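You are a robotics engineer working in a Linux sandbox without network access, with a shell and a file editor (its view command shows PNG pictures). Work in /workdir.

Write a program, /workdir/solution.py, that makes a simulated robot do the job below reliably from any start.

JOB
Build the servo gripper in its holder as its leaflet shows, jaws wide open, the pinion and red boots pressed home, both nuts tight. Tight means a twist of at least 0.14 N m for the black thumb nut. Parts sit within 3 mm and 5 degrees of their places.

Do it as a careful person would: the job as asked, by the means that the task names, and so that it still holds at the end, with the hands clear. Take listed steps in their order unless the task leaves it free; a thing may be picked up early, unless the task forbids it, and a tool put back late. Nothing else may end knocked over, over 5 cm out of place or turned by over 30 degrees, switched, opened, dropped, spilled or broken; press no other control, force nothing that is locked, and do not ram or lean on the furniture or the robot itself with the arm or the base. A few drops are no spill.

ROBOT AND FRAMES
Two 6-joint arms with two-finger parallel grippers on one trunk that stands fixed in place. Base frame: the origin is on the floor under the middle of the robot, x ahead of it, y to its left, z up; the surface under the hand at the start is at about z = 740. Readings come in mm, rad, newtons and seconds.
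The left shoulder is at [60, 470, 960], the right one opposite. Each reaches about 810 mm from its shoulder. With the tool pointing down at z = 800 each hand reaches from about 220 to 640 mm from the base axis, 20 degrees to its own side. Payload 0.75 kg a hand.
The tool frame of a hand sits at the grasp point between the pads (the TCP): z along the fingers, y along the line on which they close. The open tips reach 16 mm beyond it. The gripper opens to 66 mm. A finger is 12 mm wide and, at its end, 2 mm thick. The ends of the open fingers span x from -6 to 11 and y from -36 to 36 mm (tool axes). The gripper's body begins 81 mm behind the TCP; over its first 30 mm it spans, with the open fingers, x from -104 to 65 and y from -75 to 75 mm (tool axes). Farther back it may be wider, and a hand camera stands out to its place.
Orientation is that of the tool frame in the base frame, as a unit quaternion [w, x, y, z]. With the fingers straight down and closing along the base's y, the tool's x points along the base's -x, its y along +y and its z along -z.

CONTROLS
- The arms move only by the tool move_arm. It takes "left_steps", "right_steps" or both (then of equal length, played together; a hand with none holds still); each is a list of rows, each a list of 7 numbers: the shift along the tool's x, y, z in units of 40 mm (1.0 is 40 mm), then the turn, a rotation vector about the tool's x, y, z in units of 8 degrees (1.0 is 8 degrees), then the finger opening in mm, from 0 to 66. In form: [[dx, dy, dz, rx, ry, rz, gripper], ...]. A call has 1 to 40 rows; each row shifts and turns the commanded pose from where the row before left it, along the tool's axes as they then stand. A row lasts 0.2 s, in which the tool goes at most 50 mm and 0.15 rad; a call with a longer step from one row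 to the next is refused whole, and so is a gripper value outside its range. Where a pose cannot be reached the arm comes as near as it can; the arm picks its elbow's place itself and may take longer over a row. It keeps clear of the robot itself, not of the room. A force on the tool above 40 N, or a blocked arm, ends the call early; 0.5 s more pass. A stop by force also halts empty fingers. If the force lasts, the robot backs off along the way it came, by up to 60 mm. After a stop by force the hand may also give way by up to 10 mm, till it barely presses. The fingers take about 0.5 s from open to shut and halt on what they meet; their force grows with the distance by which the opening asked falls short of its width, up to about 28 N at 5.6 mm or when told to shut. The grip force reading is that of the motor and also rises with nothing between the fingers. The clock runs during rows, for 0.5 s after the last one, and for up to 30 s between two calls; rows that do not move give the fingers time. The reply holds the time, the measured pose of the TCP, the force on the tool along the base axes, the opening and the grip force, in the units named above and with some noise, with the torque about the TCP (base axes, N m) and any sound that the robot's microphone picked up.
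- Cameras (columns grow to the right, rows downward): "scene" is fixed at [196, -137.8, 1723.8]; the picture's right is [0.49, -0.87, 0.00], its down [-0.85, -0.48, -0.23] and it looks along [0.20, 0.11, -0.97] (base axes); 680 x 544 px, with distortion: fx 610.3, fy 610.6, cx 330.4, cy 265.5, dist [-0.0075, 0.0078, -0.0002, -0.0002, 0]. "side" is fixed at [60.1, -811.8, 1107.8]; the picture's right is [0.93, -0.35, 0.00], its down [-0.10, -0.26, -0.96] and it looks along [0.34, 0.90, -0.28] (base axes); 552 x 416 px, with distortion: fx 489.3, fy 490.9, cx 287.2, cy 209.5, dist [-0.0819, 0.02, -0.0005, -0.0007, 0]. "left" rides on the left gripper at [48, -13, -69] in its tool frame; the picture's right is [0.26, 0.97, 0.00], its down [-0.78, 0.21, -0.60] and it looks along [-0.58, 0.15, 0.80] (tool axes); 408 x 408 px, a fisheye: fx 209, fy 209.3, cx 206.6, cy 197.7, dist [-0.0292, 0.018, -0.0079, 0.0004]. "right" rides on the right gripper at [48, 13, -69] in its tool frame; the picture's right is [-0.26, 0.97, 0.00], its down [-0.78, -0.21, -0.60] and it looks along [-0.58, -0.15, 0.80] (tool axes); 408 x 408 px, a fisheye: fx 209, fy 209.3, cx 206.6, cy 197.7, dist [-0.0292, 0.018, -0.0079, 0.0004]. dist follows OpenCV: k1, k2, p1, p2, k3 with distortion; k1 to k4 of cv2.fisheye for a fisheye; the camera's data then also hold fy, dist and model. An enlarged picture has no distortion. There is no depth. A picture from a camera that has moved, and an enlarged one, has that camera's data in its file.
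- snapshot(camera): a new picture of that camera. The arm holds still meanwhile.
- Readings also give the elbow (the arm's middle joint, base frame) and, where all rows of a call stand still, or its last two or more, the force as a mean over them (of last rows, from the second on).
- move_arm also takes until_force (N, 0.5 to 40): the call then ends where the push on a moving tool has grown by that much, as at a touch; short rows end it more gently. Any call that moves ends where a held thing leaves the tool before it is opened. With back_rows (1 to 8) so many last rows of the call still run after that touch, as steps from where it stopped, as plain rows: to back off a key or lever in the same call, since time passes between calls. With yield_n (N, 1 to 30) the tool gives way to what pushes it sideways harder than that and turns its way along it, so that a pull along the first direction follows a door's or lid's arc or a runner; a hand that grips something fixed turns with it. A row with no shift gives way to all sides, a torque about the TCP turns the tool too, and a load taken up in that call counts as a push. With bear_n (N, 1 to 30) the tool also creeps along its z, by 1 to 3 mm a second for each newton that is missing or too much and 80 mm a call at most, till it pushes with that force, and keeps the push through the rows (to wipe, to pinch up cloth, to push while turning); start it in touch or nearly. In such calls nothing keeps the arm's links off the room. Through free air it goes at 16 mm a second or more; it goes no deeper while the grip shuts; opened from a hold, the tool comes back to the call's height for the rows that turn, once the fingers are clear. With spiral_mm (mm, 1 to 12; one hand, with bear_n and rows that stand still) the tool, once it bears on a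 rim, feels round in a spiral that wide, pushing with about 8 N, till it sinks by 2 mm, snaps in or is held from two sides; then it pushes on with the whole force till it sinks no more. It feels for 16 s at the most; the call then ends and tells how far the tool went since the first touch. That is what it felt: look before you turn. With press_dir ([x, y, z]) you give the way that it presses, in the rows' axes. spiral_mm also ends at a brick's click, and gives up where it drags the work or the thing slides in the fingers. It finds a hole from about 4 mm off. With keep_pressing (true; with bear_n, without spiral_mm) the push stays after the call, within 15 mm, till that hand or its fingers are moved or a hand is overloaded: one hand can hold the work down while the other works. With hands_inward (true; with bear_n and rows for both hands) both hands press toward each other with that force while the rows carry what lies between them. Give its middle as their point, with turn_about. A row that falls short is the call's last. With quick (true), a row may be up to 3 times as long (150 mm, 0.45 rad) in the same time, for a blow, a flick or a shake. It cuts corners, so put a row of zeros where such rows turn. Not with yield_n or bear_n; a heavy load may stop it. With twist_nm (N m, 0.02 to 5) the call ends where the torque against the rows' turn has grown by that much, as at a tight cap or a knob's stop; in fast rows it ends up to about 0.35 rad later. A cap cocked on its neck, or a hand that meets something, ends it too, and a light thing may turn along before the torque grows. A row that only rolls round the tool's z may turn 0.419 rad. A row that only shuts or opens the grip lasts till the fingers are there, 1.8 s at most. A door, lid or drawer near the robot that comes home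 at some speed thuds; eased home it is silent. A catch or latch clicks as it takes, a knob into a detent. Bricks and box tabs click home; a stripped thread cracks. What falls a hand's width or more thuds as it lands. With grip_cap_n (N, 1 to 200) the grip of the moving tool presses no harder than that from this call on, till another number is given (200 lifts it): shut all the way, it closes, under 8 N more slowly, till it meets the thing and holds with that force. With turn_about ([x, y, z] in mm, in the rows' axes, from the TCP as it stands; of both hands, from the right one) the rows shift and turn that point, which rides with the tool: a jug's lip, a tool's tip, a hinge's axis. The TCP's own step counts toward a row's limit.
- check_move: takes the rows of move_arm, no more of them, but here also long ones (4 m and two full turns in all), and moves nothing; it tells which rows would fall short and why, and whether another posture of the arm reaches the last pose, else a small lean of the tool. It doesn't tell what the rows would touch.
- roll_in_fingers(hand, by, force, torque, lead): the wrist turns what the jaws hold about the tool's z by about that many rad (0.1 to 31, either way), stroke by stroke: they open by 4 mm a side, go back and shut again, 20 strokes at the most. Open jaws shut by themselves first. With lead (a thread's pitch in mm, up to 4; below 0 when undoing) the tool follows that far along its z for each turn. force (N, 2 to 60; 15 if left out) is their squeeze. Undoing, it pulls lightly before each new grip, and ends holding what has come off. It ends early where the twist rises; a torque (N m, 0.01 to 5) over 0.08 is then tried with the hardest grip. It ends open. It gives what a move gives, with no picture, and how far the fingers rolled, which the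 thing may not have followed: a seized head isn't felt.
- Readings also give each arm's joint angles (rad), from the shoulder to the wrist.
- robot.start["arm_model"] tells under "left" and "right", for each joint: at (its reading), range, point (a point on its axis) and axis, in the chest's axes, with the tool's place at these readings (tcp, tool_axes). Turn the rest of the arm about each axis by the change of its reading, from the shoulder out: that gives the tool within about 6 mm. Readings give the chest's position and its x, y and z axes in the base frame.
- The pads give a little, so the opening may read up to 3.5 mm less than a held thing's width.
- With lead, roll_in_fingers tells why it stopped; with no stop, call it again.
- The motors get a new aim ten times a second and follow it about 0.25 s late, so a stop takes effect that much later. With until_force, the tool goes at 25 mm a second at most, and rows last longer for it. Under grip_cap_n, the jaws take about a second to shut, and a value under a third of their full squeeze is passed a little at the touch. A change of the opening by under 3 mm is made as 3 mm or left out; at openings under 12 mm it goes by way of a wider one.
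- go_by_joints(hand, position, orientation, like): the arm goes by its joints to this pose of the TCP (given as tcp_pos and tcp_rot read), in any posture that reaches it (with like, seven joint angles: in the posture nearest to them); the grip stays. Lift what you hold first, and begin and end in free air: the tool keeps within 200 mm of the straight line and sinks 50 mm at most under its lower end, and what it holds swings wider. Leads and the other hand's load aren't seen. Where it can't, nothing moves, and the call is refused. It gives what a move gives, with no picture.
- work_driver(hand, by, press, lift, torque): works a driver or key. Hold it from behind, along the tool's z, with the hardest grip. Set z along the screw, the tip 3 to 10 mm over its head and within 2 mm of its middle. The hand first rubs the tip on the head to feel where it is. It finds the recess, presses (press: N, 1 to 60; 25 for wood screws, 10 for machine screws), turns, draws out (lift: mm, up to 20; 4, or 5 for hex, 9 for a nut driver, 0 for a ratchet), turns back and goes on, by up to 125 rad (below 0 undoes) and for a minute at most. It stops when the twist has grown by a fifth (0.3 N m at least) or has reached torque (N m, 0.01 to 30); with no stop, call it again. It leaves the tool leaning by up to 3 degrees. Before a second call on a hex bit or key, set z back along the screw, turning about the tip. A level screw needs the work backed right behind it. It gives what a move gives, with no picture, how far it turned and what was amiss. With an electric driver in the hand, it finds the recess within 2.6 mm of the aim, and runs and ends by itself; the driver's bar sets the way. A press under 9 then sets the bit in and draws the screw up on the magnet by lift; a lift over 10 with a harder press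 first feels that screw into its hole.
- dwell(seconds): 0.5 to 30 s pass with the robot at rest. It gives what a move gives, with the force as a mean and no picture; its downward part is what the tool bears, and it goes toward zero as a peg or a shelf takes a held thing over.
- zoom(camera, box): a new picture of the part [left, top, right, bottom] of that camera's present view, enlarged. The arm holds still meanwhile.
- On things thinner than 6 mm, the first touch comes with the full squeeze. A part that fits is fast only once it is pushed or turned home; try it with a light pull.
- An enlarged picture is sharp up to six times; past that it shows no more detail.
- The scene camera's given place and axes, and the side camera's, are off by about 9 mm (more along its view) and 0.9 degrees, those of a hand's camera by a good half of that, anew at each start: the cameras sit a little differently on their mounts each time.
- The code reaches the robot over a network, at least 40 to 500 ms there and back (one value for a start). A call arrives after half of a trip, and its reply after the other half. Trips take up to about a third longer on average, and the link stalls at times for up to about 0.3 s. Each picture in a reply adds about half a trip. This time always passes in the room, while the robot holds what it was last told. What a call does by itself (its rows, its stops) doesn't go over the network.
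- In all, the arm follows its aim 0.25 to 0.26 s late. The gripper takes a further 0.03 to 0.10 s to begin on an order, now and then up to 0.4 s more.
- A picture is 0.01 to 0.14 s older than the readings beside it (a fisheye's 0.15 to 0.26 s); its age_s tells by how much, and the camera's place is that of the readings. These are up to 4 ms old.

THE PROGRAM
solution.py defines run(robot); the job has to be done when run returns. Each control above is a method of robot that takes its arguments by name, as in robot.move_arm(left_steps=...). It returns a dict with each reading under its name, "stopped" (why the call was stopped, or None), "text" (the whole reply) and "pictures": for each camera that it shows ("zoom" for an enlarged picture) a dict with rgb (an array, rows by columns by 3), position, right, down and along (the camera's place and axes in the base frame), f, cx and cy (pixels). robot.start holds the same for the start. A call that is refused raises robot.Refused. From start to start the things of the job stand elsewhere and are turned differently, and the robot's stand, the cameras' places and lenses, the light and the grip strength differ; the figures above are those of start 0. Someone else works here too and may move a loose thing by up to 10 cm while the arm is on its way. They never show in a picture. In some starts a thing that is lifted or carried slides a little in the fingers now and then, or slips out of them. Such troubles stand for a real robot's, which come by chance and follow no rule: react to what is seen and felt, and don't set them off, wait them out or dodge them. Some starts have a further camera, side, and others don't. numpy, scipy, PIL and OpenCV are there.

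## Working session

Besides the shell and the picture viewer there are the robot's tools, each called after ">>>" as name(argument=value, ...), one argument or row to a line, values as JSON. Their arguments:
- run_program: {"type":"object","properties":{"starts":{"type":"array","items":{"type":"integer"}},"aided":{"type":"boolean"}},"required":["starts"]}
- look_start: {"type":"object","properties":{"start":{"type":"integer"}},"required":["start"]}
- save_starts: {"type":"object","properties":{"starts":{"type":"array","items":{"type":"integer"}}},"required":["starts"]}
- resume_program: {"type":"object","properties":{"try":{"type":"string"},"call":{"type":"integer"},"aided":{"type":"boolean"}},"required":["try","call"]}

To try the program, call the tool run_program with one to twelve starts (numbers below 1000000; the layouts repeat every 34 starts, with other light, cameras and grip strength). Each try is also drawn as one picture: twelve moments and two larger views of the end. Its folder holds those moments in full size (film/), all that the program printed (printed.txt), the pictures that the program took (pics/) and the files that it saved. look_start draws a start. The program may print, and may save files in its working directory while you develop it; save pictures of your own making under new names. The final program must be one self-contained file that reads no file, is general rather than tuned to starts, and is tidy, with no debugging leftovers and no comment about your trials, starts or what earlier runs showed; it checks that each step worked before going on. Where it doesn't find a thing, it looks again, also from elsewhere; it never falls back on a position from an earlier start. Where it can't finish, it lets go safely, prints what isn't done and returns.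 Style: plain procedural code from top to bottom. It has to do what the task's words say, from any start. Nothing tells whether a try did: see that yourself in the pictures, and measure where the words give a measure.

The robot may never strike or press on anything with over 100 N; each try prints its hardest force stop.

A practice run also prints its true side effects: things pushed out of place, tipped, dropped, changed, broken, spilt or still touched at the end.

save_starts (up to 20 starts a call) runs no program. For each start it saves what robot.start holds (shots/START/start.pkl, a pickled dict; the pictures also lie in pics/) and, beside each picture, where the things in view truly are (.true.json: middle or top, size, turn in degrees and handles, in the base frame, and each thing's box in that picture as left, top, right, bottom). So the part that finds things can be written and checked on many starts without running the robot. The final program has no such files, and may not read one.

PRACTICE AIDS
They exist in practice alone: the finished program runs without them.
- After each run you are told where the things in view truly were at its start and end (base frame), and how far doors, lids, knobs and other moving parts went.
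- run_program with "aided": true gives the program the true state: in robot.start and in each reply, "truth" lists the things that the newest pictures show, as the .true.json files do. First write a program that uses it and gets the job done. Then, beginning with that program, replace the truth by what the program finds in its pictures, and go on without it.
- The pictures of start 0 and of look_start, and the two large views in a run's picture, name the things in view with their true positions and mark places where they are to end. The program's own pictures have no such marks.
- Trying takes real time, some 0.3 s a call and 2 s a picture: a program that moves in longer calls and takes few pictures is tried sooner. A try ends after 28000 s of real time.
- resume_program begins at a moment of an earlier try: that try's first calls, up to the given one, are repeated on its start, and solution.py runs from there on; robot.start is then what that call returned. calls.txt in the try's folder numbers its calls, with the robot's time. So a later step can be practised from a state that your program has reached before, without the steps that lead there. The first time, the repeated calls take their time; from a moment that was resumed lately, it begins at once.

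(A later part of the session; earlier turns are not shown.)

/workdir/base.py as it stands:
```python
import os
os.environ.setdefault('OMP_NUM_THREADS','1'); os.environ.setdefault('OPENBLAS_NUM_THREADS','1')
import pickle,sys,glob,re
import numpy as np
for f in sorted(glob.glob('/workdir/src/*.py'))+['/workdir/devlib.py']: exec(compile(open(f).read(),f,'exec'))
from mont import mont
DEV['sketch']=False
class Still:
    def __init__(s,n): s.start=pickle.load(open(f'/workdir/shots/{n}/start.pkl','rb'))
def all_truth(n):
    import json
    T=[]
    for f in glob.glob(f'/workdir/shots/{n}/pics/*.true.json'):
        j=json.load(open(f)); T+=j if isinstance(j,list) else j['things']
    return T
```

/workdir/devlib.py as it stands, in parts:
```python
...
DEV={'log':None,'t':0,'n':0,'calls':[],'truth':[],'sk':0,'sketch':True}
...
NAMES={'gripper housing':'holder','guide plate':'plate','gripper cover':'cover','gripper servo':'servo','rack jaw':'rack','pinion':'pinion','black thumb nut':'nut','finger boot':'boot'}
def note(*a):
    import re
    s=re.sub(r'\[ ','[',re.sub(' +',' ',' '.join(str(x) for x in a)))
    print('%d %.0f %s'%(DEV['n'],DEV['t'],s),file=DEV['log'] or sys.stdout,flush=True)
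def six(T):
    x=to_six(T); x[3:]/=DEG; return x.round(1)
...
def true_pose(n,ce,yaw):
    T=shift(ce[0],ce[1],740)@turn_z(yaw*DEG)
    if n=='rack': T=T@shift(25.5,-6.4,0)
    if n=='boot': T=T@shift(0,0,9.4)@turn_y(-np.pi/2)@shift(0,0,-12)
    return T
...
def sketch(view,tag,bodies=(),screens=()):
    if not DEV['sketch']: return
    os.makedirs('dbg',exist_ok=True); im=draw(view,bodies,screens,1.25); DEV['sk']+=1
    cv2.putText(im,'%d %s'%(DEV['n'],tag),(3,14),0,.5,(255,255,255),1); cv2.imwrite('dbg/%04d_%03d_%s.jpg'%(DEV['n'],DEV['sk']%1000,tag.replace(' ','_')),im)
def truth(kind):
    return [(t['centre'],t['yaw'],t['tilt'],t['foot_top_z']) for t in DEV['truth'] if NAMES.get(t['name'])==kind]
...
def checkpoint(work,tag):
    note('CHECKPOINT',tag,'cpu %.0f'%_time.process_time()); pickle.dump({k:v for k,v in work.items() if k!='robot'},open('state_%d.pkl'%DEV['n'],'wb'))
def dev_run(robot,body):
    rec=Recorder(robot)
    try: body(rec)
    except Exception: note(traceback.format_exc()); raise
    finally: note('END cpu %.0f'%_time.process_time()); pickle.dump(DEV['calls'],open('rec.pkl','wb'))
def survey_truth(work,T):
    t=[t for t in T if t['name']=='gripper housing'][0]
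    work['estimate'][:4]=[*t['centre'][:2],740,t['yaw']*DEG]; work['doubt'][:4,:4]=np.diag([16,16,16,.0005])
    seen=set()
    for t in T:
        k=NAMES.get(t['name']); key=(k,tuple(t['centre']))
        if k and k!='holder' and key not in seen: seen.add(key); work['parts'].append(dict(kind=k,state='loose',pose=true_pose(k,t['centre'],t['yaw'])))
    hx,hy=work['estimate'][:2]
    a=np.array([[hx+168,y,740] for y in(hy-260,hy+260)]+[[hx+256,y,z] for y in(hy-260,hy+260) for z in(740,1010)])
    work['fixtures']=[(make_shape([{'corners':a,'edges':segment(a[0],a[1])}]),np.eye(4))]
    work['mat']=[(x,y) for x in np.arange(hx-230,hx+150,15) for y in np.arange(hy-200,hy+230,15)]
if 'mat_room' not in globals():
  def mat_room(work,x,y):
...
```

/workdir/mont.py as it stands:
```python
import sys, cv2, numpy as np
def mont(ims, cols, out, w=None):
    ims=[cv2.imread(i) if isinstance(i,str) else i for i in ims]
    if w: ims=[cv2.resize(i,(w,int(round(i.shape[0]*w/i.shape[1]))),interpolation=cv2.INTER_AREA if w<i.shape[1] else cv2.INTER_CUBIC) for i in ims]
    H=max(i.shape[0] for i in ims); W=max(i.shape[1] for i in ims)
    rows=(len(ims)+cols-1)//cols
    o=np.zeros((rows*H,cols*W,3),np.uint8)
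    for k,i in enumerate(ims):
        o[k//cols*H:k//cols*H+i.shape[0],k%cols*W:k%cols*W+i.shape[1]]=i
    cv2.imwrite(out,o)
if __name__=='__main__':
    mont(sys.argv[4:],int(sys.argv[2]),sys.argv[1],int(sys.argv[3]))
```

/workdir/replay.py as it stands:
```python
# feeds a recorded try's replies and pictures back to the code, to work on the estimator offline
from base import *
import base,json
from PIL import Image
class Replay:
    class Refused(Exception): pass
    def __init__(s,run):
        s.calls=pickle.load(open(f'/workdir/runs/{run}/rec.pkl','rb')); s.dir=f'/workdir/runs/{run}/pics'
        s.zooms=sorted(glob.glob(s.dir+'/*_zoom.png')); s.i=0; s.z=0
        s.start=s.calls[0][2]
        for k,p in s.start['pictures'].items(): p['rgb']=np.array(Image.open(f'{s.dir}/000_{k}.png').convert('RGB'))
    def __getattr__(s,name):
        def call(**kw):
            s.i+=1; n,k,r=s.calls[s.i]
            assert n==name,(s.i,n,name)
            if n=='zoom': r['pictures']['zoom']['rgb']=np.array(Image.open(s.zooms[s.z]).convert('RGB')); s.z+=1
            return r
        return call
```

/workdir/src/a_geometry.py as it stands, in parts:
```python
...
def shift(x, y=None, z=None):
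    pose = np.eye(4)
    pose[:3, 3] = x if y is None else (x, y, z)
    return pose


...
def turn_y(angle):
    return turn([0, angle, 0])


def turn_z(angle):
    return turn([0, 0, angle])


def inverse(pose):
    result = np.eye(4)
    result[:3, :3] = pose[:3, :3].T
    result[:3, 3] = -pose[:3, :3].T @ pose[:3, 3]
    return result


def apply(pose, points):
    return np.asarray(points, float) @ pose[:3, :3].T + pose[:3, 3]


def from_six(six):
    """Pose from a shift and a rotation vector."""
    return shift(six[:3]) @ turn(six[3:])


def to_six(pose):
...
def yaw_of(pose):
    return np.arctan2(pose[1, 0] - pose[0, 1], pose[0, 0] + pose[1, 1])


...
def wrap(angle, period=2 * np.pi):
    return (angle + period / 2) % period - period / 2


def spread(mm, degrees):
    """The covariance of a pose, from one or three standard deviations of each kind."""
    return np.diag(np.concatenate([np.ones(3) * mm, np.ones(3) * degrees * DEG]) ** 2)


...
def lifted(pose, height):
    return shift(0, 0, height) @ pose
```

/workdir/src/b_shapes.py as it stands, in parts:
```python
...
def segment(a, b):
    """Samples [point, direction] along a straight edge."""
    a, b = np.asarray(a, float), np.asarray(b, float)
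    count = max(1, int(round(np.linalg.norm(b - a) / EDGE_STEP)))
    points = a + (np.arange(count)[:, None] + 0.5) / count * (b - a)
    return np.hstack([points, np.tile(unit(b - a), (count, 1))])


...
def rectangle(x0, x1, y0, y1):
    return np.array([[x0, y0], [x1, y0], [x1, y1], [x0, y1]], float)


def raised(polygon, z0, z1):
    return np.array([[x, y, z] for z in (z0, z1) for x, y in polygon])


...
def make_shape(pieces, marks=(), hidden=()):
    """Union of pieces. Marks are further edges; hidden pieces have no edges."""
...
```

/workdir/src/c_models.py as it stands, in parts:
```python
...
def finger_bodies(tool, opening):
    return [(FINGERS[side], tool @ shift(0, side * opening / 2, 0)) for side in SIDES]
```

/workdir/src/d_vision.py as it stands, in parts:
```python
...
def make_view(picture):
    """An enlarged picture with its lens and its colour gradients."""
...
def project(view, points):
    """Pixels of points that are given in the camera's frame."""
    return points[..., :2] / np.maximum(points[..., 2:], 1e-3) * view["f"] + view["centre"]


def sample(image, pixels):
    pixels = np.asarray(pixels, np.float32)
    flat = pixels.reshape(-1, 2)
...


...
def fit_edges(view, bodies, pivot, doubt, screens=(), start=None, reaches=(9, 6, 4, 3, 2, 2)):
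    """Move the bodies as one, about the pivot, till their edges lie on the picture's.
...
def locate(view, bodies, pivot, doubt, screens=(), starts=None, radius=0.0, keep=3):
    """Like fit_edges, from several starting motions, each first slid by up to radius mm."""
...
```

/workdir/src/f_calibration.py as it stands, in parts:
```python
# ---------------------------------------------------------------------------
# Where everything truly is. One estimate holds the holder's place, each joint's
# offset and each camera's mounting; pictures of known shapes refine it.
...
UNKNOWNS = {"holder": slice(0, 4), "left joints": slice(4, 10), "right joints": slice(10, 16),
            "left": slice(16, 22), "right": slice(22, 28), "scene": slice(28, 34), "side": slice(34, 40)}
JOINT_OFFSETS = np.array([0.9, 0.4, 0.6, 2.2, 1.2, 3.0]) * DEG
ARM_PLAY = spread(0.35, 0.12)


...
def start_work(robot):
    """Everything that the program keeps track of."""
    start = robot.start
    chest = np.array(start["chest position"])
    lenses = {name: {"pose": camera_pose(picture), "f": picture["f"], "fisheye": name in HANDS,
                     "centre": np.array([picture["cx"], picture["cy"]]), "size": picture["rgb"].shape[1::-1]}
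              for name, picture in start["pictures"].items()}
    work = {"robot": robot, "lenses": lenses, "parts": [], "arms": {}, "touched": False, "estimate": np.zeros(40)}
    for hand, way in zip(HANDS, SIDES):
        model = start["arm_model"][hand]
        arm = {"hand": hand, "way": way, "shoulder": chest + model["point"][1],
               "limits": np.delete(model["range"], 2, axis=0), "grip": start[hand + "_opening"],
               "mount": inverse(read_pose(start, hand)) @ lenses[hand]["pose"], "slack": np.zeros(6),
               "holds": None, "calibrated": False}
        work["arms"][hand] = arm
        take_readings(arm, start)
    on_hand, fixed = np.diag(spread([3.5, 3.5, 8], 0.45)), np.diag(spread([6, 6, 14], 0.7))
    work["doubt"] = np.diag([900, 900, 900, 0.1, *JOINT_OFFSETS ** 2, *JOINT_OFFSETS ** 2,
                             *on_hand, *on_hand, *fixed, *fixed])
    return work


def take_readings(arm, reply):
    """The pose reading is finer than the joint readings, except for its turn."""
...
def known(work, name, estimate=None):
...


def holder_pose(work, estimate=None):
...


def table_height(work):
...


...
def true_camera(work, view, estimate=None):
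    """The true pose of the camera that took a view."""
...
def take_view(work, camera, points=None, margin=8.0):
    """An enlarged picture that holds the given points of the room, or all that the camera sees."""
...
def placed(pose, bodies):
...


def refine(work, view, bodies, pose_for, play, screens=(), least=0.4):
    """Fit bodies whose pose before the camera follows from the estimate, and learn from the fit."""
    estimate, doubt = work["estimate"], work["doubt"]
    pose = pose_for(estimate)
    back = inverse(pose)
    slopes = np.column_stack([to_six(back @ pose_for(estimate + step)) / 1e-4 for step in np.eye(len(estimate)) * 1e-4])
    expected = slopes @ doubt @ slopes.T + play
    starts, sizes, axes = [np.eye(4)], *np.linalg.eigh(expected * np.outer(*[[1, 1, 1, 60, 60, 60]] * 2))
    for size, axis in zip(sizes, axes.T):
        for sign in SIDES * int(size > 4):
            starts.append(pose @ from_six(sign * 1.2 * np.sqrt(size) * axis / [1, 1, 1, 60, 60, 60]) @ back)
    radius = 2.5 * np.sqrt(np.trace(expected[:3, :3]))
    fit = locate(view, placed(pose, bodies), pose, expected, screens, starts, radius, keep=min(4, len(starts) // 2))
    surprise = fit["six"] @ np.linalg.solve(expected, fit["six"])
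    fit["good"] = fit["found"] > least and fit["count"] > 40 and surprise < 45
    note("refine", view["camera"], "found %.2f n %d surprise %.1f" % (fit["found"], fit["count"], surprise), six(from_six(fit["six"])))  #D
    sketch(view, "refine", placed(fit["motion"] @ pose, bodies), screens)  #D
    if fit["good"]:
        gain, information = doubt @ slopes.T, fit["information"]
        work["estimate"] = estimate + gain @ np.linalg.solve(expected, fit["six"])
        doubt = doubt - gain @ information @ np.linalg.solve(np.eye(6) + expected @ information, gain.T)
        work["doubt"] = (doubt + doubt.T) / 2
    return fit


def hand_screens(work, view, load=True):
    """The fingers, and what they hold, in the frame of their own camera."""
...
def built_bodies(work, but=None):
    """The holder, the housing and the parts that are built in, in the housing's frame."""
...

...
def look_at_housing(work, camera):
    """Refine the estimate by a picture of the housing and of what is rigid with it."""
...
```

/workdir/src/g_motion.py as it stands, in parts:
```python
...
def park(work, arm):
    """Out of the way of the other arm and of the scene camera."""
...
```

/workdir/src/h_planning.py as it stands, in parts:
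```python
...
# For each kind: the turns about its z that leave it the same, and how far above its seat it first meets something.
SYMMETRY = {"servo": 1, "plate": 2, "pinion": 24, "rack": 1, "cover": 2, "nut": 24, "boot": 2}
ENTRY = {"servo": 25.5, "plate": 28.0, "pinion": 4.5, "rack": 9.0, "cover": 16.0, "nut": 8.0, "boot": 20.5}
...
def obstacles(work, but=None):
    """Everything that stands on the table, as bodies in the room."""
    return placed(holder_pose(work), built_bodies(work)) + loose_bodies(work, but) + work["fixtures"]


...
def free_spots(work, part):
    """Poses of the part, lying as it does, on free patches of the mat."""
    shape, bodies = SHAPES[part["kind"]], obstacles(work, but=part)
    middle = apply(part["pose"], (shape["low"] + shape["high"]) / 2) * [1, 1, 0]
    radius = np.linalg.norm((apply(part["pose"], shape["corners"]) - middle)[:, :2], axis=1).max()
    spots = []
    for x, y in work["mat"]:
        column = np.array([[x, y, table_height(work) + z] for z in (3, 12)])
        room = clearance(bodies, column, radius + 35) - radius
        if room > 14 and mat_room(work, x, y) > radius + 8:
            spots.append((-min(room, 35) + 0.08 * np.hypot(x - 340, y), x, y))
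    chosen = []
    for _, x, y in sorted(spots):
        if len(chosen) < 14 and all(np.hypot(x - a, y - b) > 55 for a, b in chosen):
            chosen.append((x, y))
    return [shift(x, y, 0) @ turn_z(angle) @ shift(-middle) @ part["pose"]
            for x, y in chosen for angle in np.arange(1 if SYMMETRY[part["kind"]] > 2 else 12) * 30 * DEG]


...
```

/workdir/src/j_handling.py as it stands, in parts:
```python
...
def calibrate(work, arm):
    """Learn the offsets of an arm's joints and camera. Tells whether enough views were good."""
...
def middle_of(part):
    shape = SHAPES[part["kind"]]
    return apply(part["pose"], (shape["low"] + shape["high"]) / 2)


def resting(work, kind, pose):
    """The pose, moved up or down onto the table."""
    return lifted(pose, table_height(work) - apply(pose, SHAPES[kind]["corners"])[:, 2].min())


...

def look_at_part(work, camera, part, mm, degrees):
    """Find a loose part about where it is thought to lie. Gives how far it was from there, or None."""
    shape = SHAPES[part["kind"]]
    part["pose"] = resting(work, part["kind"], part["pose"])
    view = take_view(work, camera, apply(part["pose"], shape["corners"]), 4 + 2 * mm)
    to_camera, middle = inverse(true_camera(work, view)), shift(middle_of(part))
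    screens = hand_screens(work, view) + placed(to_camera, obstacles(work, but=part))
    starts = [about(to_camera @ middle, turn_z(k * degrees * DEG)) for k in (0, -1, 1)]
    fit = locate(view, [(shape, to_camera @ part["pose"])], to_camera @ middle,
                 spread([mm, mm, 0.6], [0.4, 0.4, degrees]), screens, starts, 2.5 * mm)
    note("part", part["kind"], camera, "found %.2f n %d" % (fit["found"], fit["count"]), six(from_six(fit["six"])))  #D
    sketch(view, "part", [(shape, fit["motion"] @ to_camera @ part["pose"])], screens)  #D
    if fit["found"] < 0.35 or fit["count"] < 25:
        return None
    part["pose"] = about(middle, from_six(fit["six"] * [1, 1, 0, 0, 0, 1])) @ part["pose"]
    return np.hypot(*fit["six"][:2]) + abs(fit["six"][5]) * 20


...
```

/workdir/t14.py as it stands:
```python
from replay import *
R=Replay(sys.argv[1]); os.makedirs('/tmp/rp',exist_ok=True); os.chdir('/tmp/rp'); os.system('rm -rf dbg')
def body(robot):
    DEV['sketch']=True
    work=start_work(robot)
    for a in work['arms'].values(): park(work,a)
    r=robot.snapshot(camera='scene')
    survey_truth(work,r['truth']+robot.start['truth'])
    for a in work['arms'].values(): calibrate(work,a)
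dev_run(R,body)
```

```bash
cd /workdir; cat > src/i_survey.py <<'EOF'
# ---------------------------------------------------------------------------
# Finding things on the table by their colours and outlines
# ---------------------------------------------------------------------------

# Logarithms of red over green, blue over green and brightness, each against the green mat's.
TONES = {"mat": (0, 0, -0.05), "blue": (-0.28, 0.66, -0.5), "yellow": (0.35, -1.05, -0.05), "orange": (0.65, -0.52, -0.33),
         "red": (1.2, 0, -0.55), "black": (0.1, 0.06, -0.95), "white": (0.17, 0.08, 0.35), "grey": (0.15, 0.12, -0.1)}
COLOURS = {"holder": ["grey", "white", "black"], "servo": ["black"], "plate": ["blue"], "pinion": ["orange"],
           "rack": ["white", "grey"], "cover": ["yellow"], "nut": ["black"], "boot": ["red"]}
RESTS = {kind: [np.eye(4)] for kind in COLOURS} | {"boot": [turn_y(-np.pi / 2)]}
REACHED = (200, 800, -420, 420)
MAP_STEP = 2.0


def mark_colours(view):
    """Give each pixel of a view the name of the nearest tone."""
    rgb = view["rgb"] + 4
    green = (rgb[..., 1] > 1.08 * rgb[..., 0]) & (rgb[..., 1] > 1.04 * rgb[..., 2]) & (rgb[..., 1] > 60)
    logs = np.log(rgb / (np.median(rgb[green], axis=0) if green.mean() > 0.02 else rgb.mean() * np.array([0.93, 1.12, 0.96])))
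    tones = np.dstack([logs[..., 0] - logs[..., 1], logs[..., 2] - logs[..., 1], logs.mean(axis=2)])
    view["colours"] = np.argmin([np.sum(((tones - tone) * [1, 1, 0.35]) ** 2, axis=2) for tone in TONES.values()], axis=0)
    return view


def coloured(view, names):
    return np.isin(view["colours"], [list(TONES).index(name) for name in names])


def on_level(view, camera, pixel, height):
    """The point of the room at that height which a pixel shows."""
    ray = camera[:3, :3] @ [*((pixel - view["centre"]) / view["f"]), 1]
    return camera[:3, 3] + ray * (height - camera[2, 3]) / ray[2]


def paint(image, view, bodies, corner=(0, 0), scale=1.0, value=1):
    """Fill the outlines of bodies that are given in the camera's frame."""
    for shape, pose in bodies:
        for corners in shape["pieces"]:
            pixels = (project(view, apply(pose, corners)) - corner) * scale
            cv2.fillConvexPoly(image, cv2.convexHull(np.round(pixels * 16).astype(np.int32)), value, shift=4)
    return image


def shapes_of(kind):
    return [SHAPES["holder"], SHAPES["housing"]] if kind == "holder" else [SHAPES[kind]]


def centre_of(kind):
    return (SHAPES[kind]["low"] + SHAPES[kind]["high"]) / 2


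def resting(work, kind, pose):
    """The pose, moved up or down onto the table."""
    return lifted(pose, table_height(work) - apply(pose, SHAPES[kind]["corners"])[:, 2].min())


def lying_at(work, kind, place, rests, step):
    """Poses of a part that rests with its middle over a place, turned by every step of so many degrees."""
    poses = []
    for rest in rests:
        period = 360 / SYMMETRY[kind] if rest[2, 2] > 0.99 else 360
        for angle in np.arange(0, period if period > 30 else 1, step) * DEG:
            poses.append(resting(work, kind, shift(*place[:2], 0) @ turn_z(angle) @ rest @ shift(-centre_of(kind))))
    return poses


def scan(work, view, kind, poses, radius, grain):
    """Slide each pose by up to radius mm to where its outline is full of the kind's colour and stands free.

    The poses share one middle. Gives pairs of score and pose, the best first.
    """
    camera, middle = true_camera(work, view), apply(poses[0], centre_of(kind))
    to_camera = inverse(camera)
    seen = apply(to_camera, middle)
    scale = seen[2] / view["f"] / grain
    half = int((max(np.linalg.norm(shape["corners"] - centre_of(kind), axis=1).max() for shape in shapes_of(kind)) * 1.1 + 6) / grain)
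    span = int(radius / grain)
    grid = np.dstack(np.meshgrid(*[np.arange(-half - span, half + span + 1) / scale] * 2)) + project(view, seen)
    inside = np.all((grid >= 0) & (grid < view["size"]), axis=2)
    own, other = (sample(mask.astype(np.float32), grid) * inside for mask in (coloured(view, COLOURS[kind]), ~coloured(view, ["mat"])))
    if own.sum() * grain ** 2 < 100:
        return []
    around, matches = (0.7 * own + 0.3 * other).astype(np.float32), []
    for pose in poses:
        mask = paint(np.zeros((2 * half + 1,) * 2, np.float32), view, [(shape, to_camera @ pose) for shape in shapes_of(kind)],
                     project(view, seen) - half / scale, scale)
        ring = cv2.dilate(mask, np.ones((int(10 / grain) | 1,) * 2)) - mask
        score = (cv2.matchTemplate(own.astype(np.float32), mask / mask.sum(), cv2.TM_CCORR)
                 - cv2.matchTemplate(around, ring / ring.sum(), cv2.TM_CCORR))
        _, best, _, place = cv2.minMaxLoc(score)
        target = on_level(view, camera, project(view, seen) + (np.array(place) - span) / scale, middle[2])
        matches.append((best, shift(target - middle) @ pose))
    return sorted(matches, key=lambda match: -match[0])


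def overview(work):
    """The scene camera's view of all that the arms reach."""
    for arm in work["arms"].values():
        park(work, arm)
    return mark_colours(take_view(work, "scene", raised(rectangle(*REACHED), table_height(work), table_height(work) + 60), 0))


def candidates(work, view, kind, rests, centre, radius):
    """The likeliest places of a kind within the radius of the centre, each as a score and a pose."""
    matches, count = [], int(np.ceil(radius / 80))
    for offset in itertools.product((np.arange(count) - (count - 1) / 2) * 160, repeat=2):
        matches += scan(work, view, kind, lying_at(work, kind, centre[:2] + offset, rests, 15), 85, 2.0)[:1]
    chosen = []
    for score, pose in sorted(matches, key=lambda match: -match[0]):
        middle = apply(pose, centre_of(kind))
        if np.hypot(*(middle - centre)[:2]) < radius and all(np.linalg.norm(middle - apply(other, centre_of(kind))) > 20 for _, other in chosen):
            chosen.append((score, pose))
    return [match for match in chosen[:3] if match[0] > max(0.25, chosen[0][0] - 0.25)]


def about(pivot, motion):
    return pivot @ motion @ inverse(pivot)


def examine(work, camera, kind, pose, rests):
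    """Look closely at what may be a thing of that kind. Gives how well it fits, and its pose."""
    middle = apply(pose, centre_of(kind))
    reach = np.linalg.norm(SHAPES[kind]["high"] - SHAPES[kind]["low"]) / 2 + 22
    view = mark_colours(take_view(work, camera, middle + reach * np.vstack([np.eye(3), -np.eye(3)]), 0))
    to_camera, best, tried = inverse(true_camera(work, view)), (0.0, pose), []
    for score, start in scan(work, view, kind, lying_at(work, kind, middle, rests, 7.5), 14, 0.8):
        if len(tried) >= 5 or any(np.linalg.norm(to_six(inverse(start) @ other)[3:]) < 25 * DEG for other in tried):
            continue
        tried.append(start)
        pivot = shift(apply(start, centre_of(kind)))
        fit = fit_edges(view, [(shape, to_camera @ start) for shape in shapes_of(kind)], to_camera @ pivot,
                        spread([2.5, 2.5, 1.5], [0.5, 0.5, 5]), hand_screens(work, view))
        note("  try", kind, "%.2f %.2f" % (score, fit["found"]), six(start)[[0, 1, 5]])  #D
        best = max(best, (score + fit["found"], about(pivot, from_six(fit["six"] * [1, 1, 0, 0, 0, 1])) @ start), key=lambda each: each[0])
    sketch(view, "examine %s %.2f" % (kind, best[0]), [(shape, to_camera @ best[1]) for shape in shapes_of(kind)])  #D
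    return best


def search(work, view, kind, rests, centre, radius):
    """The pose of the thing of that kind which fits best, or None."""
    matches = candidates(work, view, kind, rests, np.asarray(centre, float), radius)
    note("candidates", kind, [("%.2f" % s, p[:2, 3].round()) for s, p in matches])  #D
    score, pose = max([examine(work, view["camera"], kind, pose, rests) for _, pose in matches] + [(0.0, None)], key=lambda each: each[0])
    return pose if score > 0.8 else None


def find_holder(work):
    for _ in range(2):
        pose = search(work, overview(work), "holder", RESTS["holder"], [520, 0, 0], 320)
        if pose is not None:
            work["estimate"][UNKNOWNS["holder"]] = [*pose[:3, 3], yaw_of(pose)]
            if look_at_housing(work, "scene")["good"]:
                return True
    return False


def wipe(work, view, bodies):
    """Take known bodies out of a view's colours."""
    mask = paint(np.zeros(view["colours"].shape, np.uint8), view, placed(inverse(true_camera(work, view)), bodies))
    view["colours"][cv2.dilate(mask, np.ones((5, 5))) > 0] = list(TONES).index("mat")


def map_table(work, view):
    """From a view with the kit wiped out: the free mat, and what else stands there as rough solids."""
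    x0, x1, y0, y1 = REACHED
    x, y = np.meshgrid(np.arange(x0, x1, MAP_STEP), np.arange(y0, y1, MAP_STEP), indexing="ij")
    table = table_height(work)
    pixels = project(view, apply(inverse(true_camera(work, view)), np.dstack([x, y, 0 * x + table])))
    shown = np.all((pixels >= 0) & (pixels < view["size"]), axis=2)
    mat, yellow, white = (sample(coloured(view, [name]).astype(np.float32), pixels) > 0.5 for name in ("mat", "yellow", "white"))
    tape = cv2.dilate(yellow.astype(np.uint8), np.ones((3, 3))) > cv2.morphologyEx(np.uint8(~mat), cv2.MORPH_OPEN, np.ones((9, 9)))
    taken = cv2.morphologyEx(np.uint8(~(mat | tape) | ~shown), cv2.MORPH_OPEN, np.ones((3, 3)))
    work["mat room"] = cv2.distanceTransform(np.pad(1 - taken, 1), cv2.DIST_L2, 5)[1:-1, 1:-1] * MAP_STEP
    top = cv2.convexHull(np.argwhere(work["mat room"] > 12)[:, ::-1].astype(np.int32))
    taken *= cv2.fillConvexPoly(np.zeros_like(taken), top, 1)
    work["fixtures"] = []
    for contour in cv2.findContours(taken, cv2.RETR_EXTERNAL, cv2.CHAIN_APPROX_NONE)[0]:
        blob = cv2.drawContours(np.zeros_like(taken), [contour], -1, 1, -1)
        width = 2 * MAP_STEP * cv2.distanceTransform(blob, cv2.DIST_L2, 5).max()
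        is_label = width < 32 and white[blob > 0].mean() > 0.3 and blob.sum() * MAP_STEP ** 2 > 2.5 * width ** 2
        if width > 10 and not is_label and white[blob > 0].sum() * MAP_STEP ** 2 < 8000:
            polygon = cv2.boxPoints(cv2.minAreaRect(contour))[:, ::-1] * MAP_STEP + [x0, y0]
            work["fixtures"].append(solid_body(raised(polygon, table, table + min(85, 1.6 * width))))
    sheet = cv2.morphologyEx(np.uint8(white & shown), cv2.MORPH_OPEN, np.ones((14, 14))) > 0
    sheet &= x > known(work, "holder")[0] + 60
    if sheet.sum() > 300:
        foot = np.percentile(x[sheet], 1)
        work["fixtures"].append(solid_body([[foot + back, side, table + up] for side in (y0, y1) for back, up in ((0, 0), (90, 0), (90, 280))]))
    if DEV["sketch"]: cv2.imwrite("dbg/map_%d.png" % DEV["n"], np.uint8(np.dstack([taken * 255, np.minimum(work["mat room"] * 4, 255), sheet * 255]))[::-1, ::-1])  #D
    note("fixtures", [(s["low"].round(), (s["high"] - s["low"]).round()) for s, _ in work["fixtures"]])  #D


def solid_body(corners):
    corners = np.asarray(corners, float)
    return make_shape([{"corners": corners, "edges": segment(corners[0], corners[1])}]), np.eye(4)


def mat_room(work, x, y):
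    """How far a place is from the mat's edge and from things that are not of the kit."""
    row, column = int((x - REACHED[0]) / MAP_STEP), int((y - REACHED[2]) / MAP_STEP)
    rows, columns = work["mat room"].shape
    return work["mat room"][row, column] if 0 <= row < rows and 0 <= column < columns else 0.0


def survey(work):
    """Find all loose parts anew in the scene camera's view."""
    view = overview(work)
    look_at_housing(work, "scene")
    wipe(work, view, placed(holder_pose(work), built_bodies(work)))
    for part in work["parts"]:
        if part["state"] == "loose":
            kind = part["kind"]
            part["pose"] = search(work, view, kind, RESTS[kind], holder_pose(work)[:3, 3], 380)
            if part["pose"] is not None:
                wipe(work, view, [(SHAPES[kind], part["pose"])])
    map_table(work, view)


EOF
python3 - <<'EOF'
import re
s=open('/workdir/src/j_handling.py').read()
a=s.index('def resting('); b=s.index('def look_at_part(')
s=s[:a]+s[b:]
s=s.replace('''    shape = SHAPES[part["kind"]]
    return apply(part["pose"], (shape["low"] + shape["high"]) / 2)''','''    return apply(part["pose"], centre_of(part["kind"]))''')
open('/workdir/src/j_handling.py','w').write(s)
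s=open('/workdir/src/h_planning.py').read()
s=s.replace('SYMMETRY = {"servo": 1,','SYMMETRY = {"holder": 1, "servo": 1,')
s=s.replace('    for x, y in work["mat"]:\n','    for x, y in itertools.product(np.arange(*REACHED[:2], 15), np.arange(*REACHED[2:], 15)):\n        if mat_room(work, x, y) < radius + 8:\n            continue\n')
s=s.replace('if room > 14 and mat_room(work, x, y) > radius + 8:','if room > 14:')
open('/workdir/src/h_planning.py','w').write(s)
s=open('/workdir/src/f_calibration.py').read()
s=s.replace('''"estimate": np.zeros(40)}''','''"fixtures": [],
            "estimate": np.zeros(40)}
    work["estimate"][2] = TABLE_HEIGHT''')
s=s.replace('[900, 900, 900, 0.1,','[900, 900, 4, 0.1,').replace('ARM_PLAY = spread(0.35, 0.12)','ARM_PLAY = spread(0.35, 0.12)\nTABLE_HEIGHT = 740.0')
open('/workdir/src/f_calibration.py','w').write(s)
s=open('/workdir/devlib.py').read()
s=s[:s.index("if 'mat_room' not in")]
s+='''
def check_survey(work,T):
    for p in work['parts']:
        if p['state']!='loose': continue
        if p['pose'] is None: note('SURVEY',p['kind'],'MISSING'); continue
        c=[true_pose(p['kind'],t['centre'],t['yaw']) for t in T if NAMES.get(t['name'])==p['kind']]
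        if not c: continue
        m=centre_of(p['kind']); t=min(c,key=lambda t:np.linalg.norm(apply(t,m)-apply(p['pose'],m)))
        note('SURVEY',p['kind'],(apply(p['pose'],m)-apply(t,m)).round(1),round(wrap(yaw_of(p['pose']@inverse(t)),2*np.pi/(1 if p['kind']=='boot' else SYMMETRY[p['kind']]))/DEG,1))
'''
open('/workdir/devlib.py','w').write(s)
EOF
cat > t16.py <<'EOF'
# survey on the start pictures, with zoom imitated
from base import *
import base,json,time
class Z(Still):
    def zoom(s,camera,box):
        p=s.start['pictures'][camera]; l,t,r,b=box; k=min(680/(r-l),544/(b-t)); W,H=int((r-l)*k),int((b-t)*k)
        M=np.array([[k,0,-l*k],[0,k,-t*k]]); return {'pictures':{'zoom':dict(p,rgb=cv2.warpAffine(p['rgb'],M,(W,H),flags=cv2.INTER_CUBIC),f=p['f']*k,cx=(p['cx']-l)*k,cy=(p['cy']-t)*k)}}
base.park=lambda *a:None
os.makedirs('/tmp/rp',exist_ok=True); os.chdir('/tmp/rp'); os.system('rm -rf dbg'); DEV['sketch']=True; os.makedirs('dbg')
for n in map(int,sys.argv[1:]):
    R=Z(n); import PIL.Image
    f=glob.glob(f'/workdir/runs/014_start{n}/pics/004_scene.png')
    if f: R.start['pictures']['scene']['rgb']=np.array(PIL.Image.open(f[0]).convert('RGB'))
    t=time.time(); work=start_work(R); work['parts']=[dict(kind=k,state='loose',pose=None) for k,_ in SEATS]
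    print(n,find_holder(work),known(work,'holder')); survey(work); check_survey(work,all_truth(n)); print(time.time()-t)
EOF
python3 t16.py 14 | grep -v '  try'| cut -c1-400
```

```text
0 0 candidates holder [('0.86', array([488., 108.]))]
0 0 refine scene found 0.27 n 794 surprise 0.8 [0.9 -4.5 -10.1 -0.2 -0.1 0.1]
0 0 candidates holder [('0.86', array([488., 108.]))]
0 0 refine scene found 0.27 n 794 surprise 0.8 [0.9 -4.5 -10.1 -0.2 -0.1 0.1]
14 False [485.28 108.26 740.     1.58]
0 0 refine scene found 0.27 n 794 surprise 0.8 [0.9 -4.5 -10.1 -0.2 -0.1 0.1]
0 0 candidates servo [('0.83', array([360., 125.]))]
0 0 candidates plate [('0.84', array([569., 248.]))]
0 0 candidates pinion [('0.67', array([595., -2.]))]
0 0 candidates rack [('0.71', array([284., 246.])), ('0.47', array([241., -199.]))]
0 0 candidates rack [('0.65', array([398., 244.])), ('0.47', array([241., -199.])), ('0.45', array([240., 28.]))]
0 0 candidates cover [('0.78', array([316., -30.]))]
0 0 candidates nut [('0.87', array([405., -46.])), ('0.80', array([304., 194.])), ('0.74', array([546., -178.]))]
0 0 candidates nut [('0.80', array([304., 194.])), ('0.74', array([546., -178.]))]
0 0 candidates boot [('0.71', array([269., 100.])), ('0.66', array([521., -11.]))]
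0 0 candidates boot [('0.66', array([521., -11.]))]
0 0 fixtures [(array([550., -158., 740.]), array([32., 20., 38.])), (array([548., -222., 740.]), array([30., 18., 32.])), (array([538., -192., 740.]), array([38., 22., 38.])), (array([404., -174., 740.]), array([44., 38., 38.])), (array([388., -408., 740.]), array([202., 62., 85.])), (array([380., -170., 740.]), array([20., 16., 23.])), (array([376., -266., 740.]), array([78., 42., 70.])), (array(
0 0 SURVEY servo [1. 11.3 -0. ] 2.5
0 0 SURVEY plate [-2.3 13.5 0. ] 0.1
0 0 SURVEY pinion [0.9 16.1 0. ] -7.0
0 0 SURVEY rack [0.4 9.7 0. ] 1.7
0 0 SURVEY rack [-1.2 11.3 0. ] 1.4
0 0 SURVEY cover [3.2 13. 0. ] 0.9
0 0 SURVEY nut [2.6 14.4 -0. ] 5.0
0 0 SURVEY nut [1. 10.9 0. ] 6.0
0 0 SURVEY boot [2.4 12.4 0. ] 91.9
0 0 SURVEY boot [0.5 15.6 0. ] 87.1
9.971207857131958
```

```bash
cd /workdir; cat > t17.py <<'EOF'
from replay import *
import time
for run in sys.argv[1:]:
    R=Replay(run); work=start_work(R); z=0
    for i,(n,k,r) in enumerate(R.calls):
        if n=='move_arm':
            for a in work['arms'].values(): take_readings(a,r)
        if n=='zoom':
            if i in(5,19):
                p=r['pictures']['zoom']; p['rgb']=np.array(Image.open(R.zooms[z]).convert('RGB')); view=make_view(p); arm=work['arms'][k['camera']]
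                pose=inverse(arm['mount']); bodies=placed(pose,finger_bodies(np.eye(4),arm['opening']))
                doubt=spread([3.5,3.5,8],.45); 
                sl=np.column_stack([to_six(inverse(pose)@inverse(arm['mount']@from_six(e*1e-4)))/1e-4 for e in np.eye(6)]); E=sl@doubt@sl.T+spread(.4,.3)
                t=time.time(); F=[]
                for s in itertools.product((-5,0,5),(-5,0,5),(-14,-7,0,7,14)):
                    f=fit_edges(view,bodies,pose,E,start=shift(*s)); F.append((round(f['found'],2),tuple(f['motion'][:3,3].round(0)),tuple(np.round(f['six'][:3],1))))
                F.sort(reverse=True); print(run,k['camera'],'%.1fs'%(time.time()-t)); print('   ',[(a,[float(x) for x in c]) for a,b,c in F[:14:2]])
            z+=1
EOF
python3 t17.py 014_start14 014_start8 014_start2
```

```text
014_start14 left 0.7s
    [(0.65, [-12.4, 3.2, 13.0]), (0.56, [-10.1, 0.2, 6.1]), (0.45, [-9.8, 0.6, 7.2]), (0.4, [-7.3, 5.0, 2.1]), (0.33, [-6.1, 5.3, -0.4]), (0.33, [-7.7, -1.1, 2.6]), (0.33, [-5.7, -2.9, -1.6])]
014_start14 right 0.7s
    [(0.7, [-1.5, -4.1, 6.6]), (0.7, [-1.5, -4.1, 6.6]), (0.7, [-1.5, -4.2, 6.6]), (0.61, [0.6, -1.0, 0.0]), (0.43, [-1.5, -4.2, 6.1]), (0.41, [5.2, -3.4, -12.7]), (0.35, [2.7, 0.5, -3.9])]
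014_start8 left 0.7s
    [(0.72, [1.4, -5.4, 1.5]), (0.72, [1.4, -5.4, 1.5]), (0.72, [1.4, -5.5, 1.5]), (0.51, [1.0, -4.9, 2.8]), (0.44, [7.7, -5.8, -17.8]), (0.43, [5.5, -2.8, -9.0]), (0.33, [4.9, -8.1, -4.1])]
014_start8 right 0.7s
    [(0.71, [-2.7, 0.0, 4.6]), (0.71, [-2.7, 0.0, 4.6]), (0.7, [-2.7, 0.0, 4.6]), (0.58, [-0.3, 3.4, -2.6]), (0.58, [-0.3, 3.4, -2.6]), (0.42, [-4.9, -1.9, 8.9]), (0.39, [-6.2, -3.4, 12.4])]
014_start2 left 0.6s
    [(0.69, [-2.0, -2.0, 3.6]), (0.69, [-2.0, -2.0, 3.6]), (0.69, [-2.0, -2.0, 3.6]), (0.57, [0.4, -5.3, -3.8]), (0.47, [0.6, -4.8, -2.9]), (0.44, [2.7, 0.2, -6.9]), (0.42, [2.7, 0.6, -9.6])]
014_start2 right 0.7s
    [(0.69, [-0.4, -7.2, 1.9]), (0.69, [-0.4, -7.2, 1.9]), (0.59, [1.2, -4.1, -3.5]), (0.57, [1.2, -4.2, -3.5]), (0.33, [2.9, -2.8, -6.7]), (0.3, [5.8, 0.6, -13.5]), (0.27, [7.2, 1.2, -11.7])]
```

```bash
cd /workdir; python3 - <<'EOF'
s=open('/workdir/src/f_calibration.py').read()
a=s.index('    starts, sizes, axes = [np.eye(4)]'); b=s.index('    surprise = fit')
s=s[:a]+'''    radius = 2.5 * np.sqrt(np.trace(expected[:3, :3]))
    count = int(np.clip(4 * radius, 6, 90))
    guesses = np.random.default_rng(0).multivariate_normal(np.zeros(6), 2 * (expected + expected.T) / 2, count)
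    starts = [np.eye(4)] + [pose @ from_six(guess) @ back for guess in guesses]
    fit = locate(view, placed(pose, bodies), pose, expected, screens, starts, 1.4 * radius, keep=1 + count // 12)
'''+s[b:]
s=s.replace('spread([3.5, 3.5, 8], 0.45)','spread([4, 4, 9], 0.45)').replace('[0.9, 0.4, 0.6, 2.2, 1.2, 3.0]','[1.0, 0.5, 0.7, 2.5, 1.4, 3.2]')
open('/workdir/src/f_calibration.py','w').write(s)
s=open('/workdir/devlib.py').read()
s=s.replace("np.diag([16,16,16,.0005])","np.diag([16,16,4,.0005])").replace("    work['mat']=[(x,y) for x in np.arange(hx-230,hx+150,15) for y in np.arange(hy-200,hy+230,15)]\n","")
open('/workdir/devlib.py','w').write(s)
EOF
for r in 14 8 2; do python3 t14.py 014_start$r; cat /tmp/rp/log.txt | grep -v miss| cut -c1-200 | awk '/refine/{printf "%s/%s ",$6,$10; next}{print}'; done
```

```text
0.65/4.6 0.57/1.5 0.49/7.0 0.59/4.3 0.55/3.4 0.55/12.2 0.55/11.9 16 26 calibrated left 6 [484.95 93.96 740.83 -1.57] [-0.45 -0.05 -0.16 1.48 0.51 -2.51] [-0.4 -1.4 -17.9 0.1 0. 0.1]
0.70/2.4 0.50/28.9 0.57/21.4 0.68/10.4 0.54/27.5 0.55/4.4 0.63/3.0 30 53 calibrated right 6 [491.71 103.28 740.15 -1.55] [-3.22 -0.83 0.3 10.36 -2.12 -2.42] [3.7 2.8 -7.3 0.4 -0.1 0. ]
30 53 END cpu 4
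0.72/2.6 0.56/4.0 0.55/0.9 0.61/1.0 0.56/9.4 0.58/2.1 0.55/1.0 16 33 calibrated left 6 [487.84 45.18 739.79 -1.58] [1.03 -0.09 0.26 -2.32 -1.85 3.83] [4.5 3.1 0.2 0. -0.1 0.2]
0.71/0.7 0.56/0.7 0.61/1.3 0.65/4.8 0.56/1.0 0.61/2.5 0.60/1.2 30 64 calibrated right 6 [486.72 43.55 739.53 -1.58] [-0.52 -0.1 0.4 0.53 -0.11 -1.35] [-0.2 1.3 -5.1 0.1 0.1 0.3]
30 64 END cpu 5
0.69/1.3 0.64/0.6 0.63/0.7 0.63/1.5 0.62/0.8 0.62/1.5 0.61/4.2 16 32 calibrated left 6 [486.64 -7.6 738.21 -1.57] [-0.39 -0.03 0.25 1.61 -1.14 -0.61] [1.2 1. -3.7 -0. 0.4 0.3]
0.69/3.5 0.63/0.3 0.62/1.0 0.64/2.9 0.56/3.2 0.62/1.8 0.62/2.1 30 61 calibrated right 6 [486.59 -6.94 738.97 -1.58] [-0.25 0.05 -0.03 0.25 0.13 1.49] [6.9 -0.6 -2.7 -0.3 0.1 0. ]
30 61 END cpu 4
```

```bash
cd /workdir; sed -i 's/\[1.0, 0.5, 0.7, 2.5, 1.4, 3.2\]/[1.6, 0.8, 1.2, 5.0, 2.5, 5.0]/' src/f_calibration.py; for r in 14 8 2; do python3 t14.py 014_start$r; cat /tmp/rp/log.txt | grep -v miss| cut -c1-200 | awk '/refine/{printf "%s/%s ",$6,$10; next}{print}'; done; python3 -c "
from base import *
print([t['centre'] for t in all_truth(14) if 'housing' in t['name']])"
```

```text
0.65/4.6 0.57/0.7 0.49/7.3 0.59/3.9 0.55/3.3 0.55/12.3 0.55/11.9 16 26 calibrated left 6 [485.27 94.21 740.82 -1.57] [-0.49 -0.04 -0.17 1.49 0.52 -2.56] [-0.4 -1.4 -17.9 0.1 0. 0. ]
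0.70/2.4 0.55/16.3 0.58/14.6 0.69/8.7 0.55/24.9 0.56/2.9 0.63/2.9 30 53 calibrated right 6 [491.31 102.99 740.65 -1.56] [-3.22 -1.03 0.57 10.41 -2.2 -2.34] [3.5 2.7 -7.2 0.4 -0. 0. ]
30 53 END cpu 5
0.72/2.6 0.56/1.9 0.55/0.4 0.61/0.8 0.56/8.8 0.58/1.8 0.55/1.0 16 33 calibrated left 6 [487.08 44.67 739.92 -1.58] [1.12 -0.13 0.31 -2.34 -1.86 3.88] [4.5 3.1 0.2 0. -0.2 0.2]
0.71/0.7 0.56/0.3 0.61/1.4 0.65/4.3 0.56/1.1 0.61/2.6 0.60/1.2 30 64 calibrated right 6 [486.54 43.48 739.65 -1.58] [-0.51 -0.15 0.47 0.54 -0.13 -1.36] [-0.2 1.3 -5.1 0.1 0.1 0.3]
30 64 END cpu 5
0.69/1.3 0.64/0.4 0.63/0.4 0.63/1.1 0.62/0.8 0.62/1.7 0.61/4.0 16 32 calibrated left 6 [486.82 -7.34 738.23 -1.57] [-0.42 -0.06 0.29 1.62 -1.16 -0.62] [1.2 1. -3.7 0. 0.4 0.3]
0.69/3.5 0.63/0.1 0.62/1.0 0.64/2.9 0.56/3.1 0.62/1.7 0.62/2.1 30 61 calibrated right 6 [486.52 -6.81 739.01 -1.58] [-0.24 0.05 -0.04 0.25 0.13 1.51] [6.9 -0.6 -2.7 -0.3 0.1 0. ]
30 61 END cpu 5
[[485.0, 95.0, 778.0], [485.0, 95.0, 778.0], [485.0, 95.0, 778.0], [485.0, 95.0, 778.0]]
```

```bash
cd /workdir; cat > solution.py <<'EOF'
import sys; sys.path.insert(0,'/workdir')
from base import *
import base
def run(robot): dev_run(robot,body)
def body(robot):
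    DEV['sketch']=True
    work=start_work(robot)
    work['parts']=[dict(kind=k,state='loose',pose=None) for k,_ in SEATS]
    T=list(robot.start['truth'])
    note('HOLDER',find_holder(work),known(work,'holder'),truth('holder'))
    T+=DEV['truth']
    base.CALIBRATION_VIEWS=CALIBRATION_VIEWS+[(45,0,0,100),(30,50,-30,100),(30,-50,40,100),(45,30,-90,110),(45,-30,90,110),(20,0,170,120)]
    for a in work['arms'].values(): calibrate(work,a)
    checkpoint(work,'calibrated')
    survey(work); check_survey(work,T+DEV['truth'])
    checkpoint(work,'surveyed')
EOF
```

```text
(no output)
```

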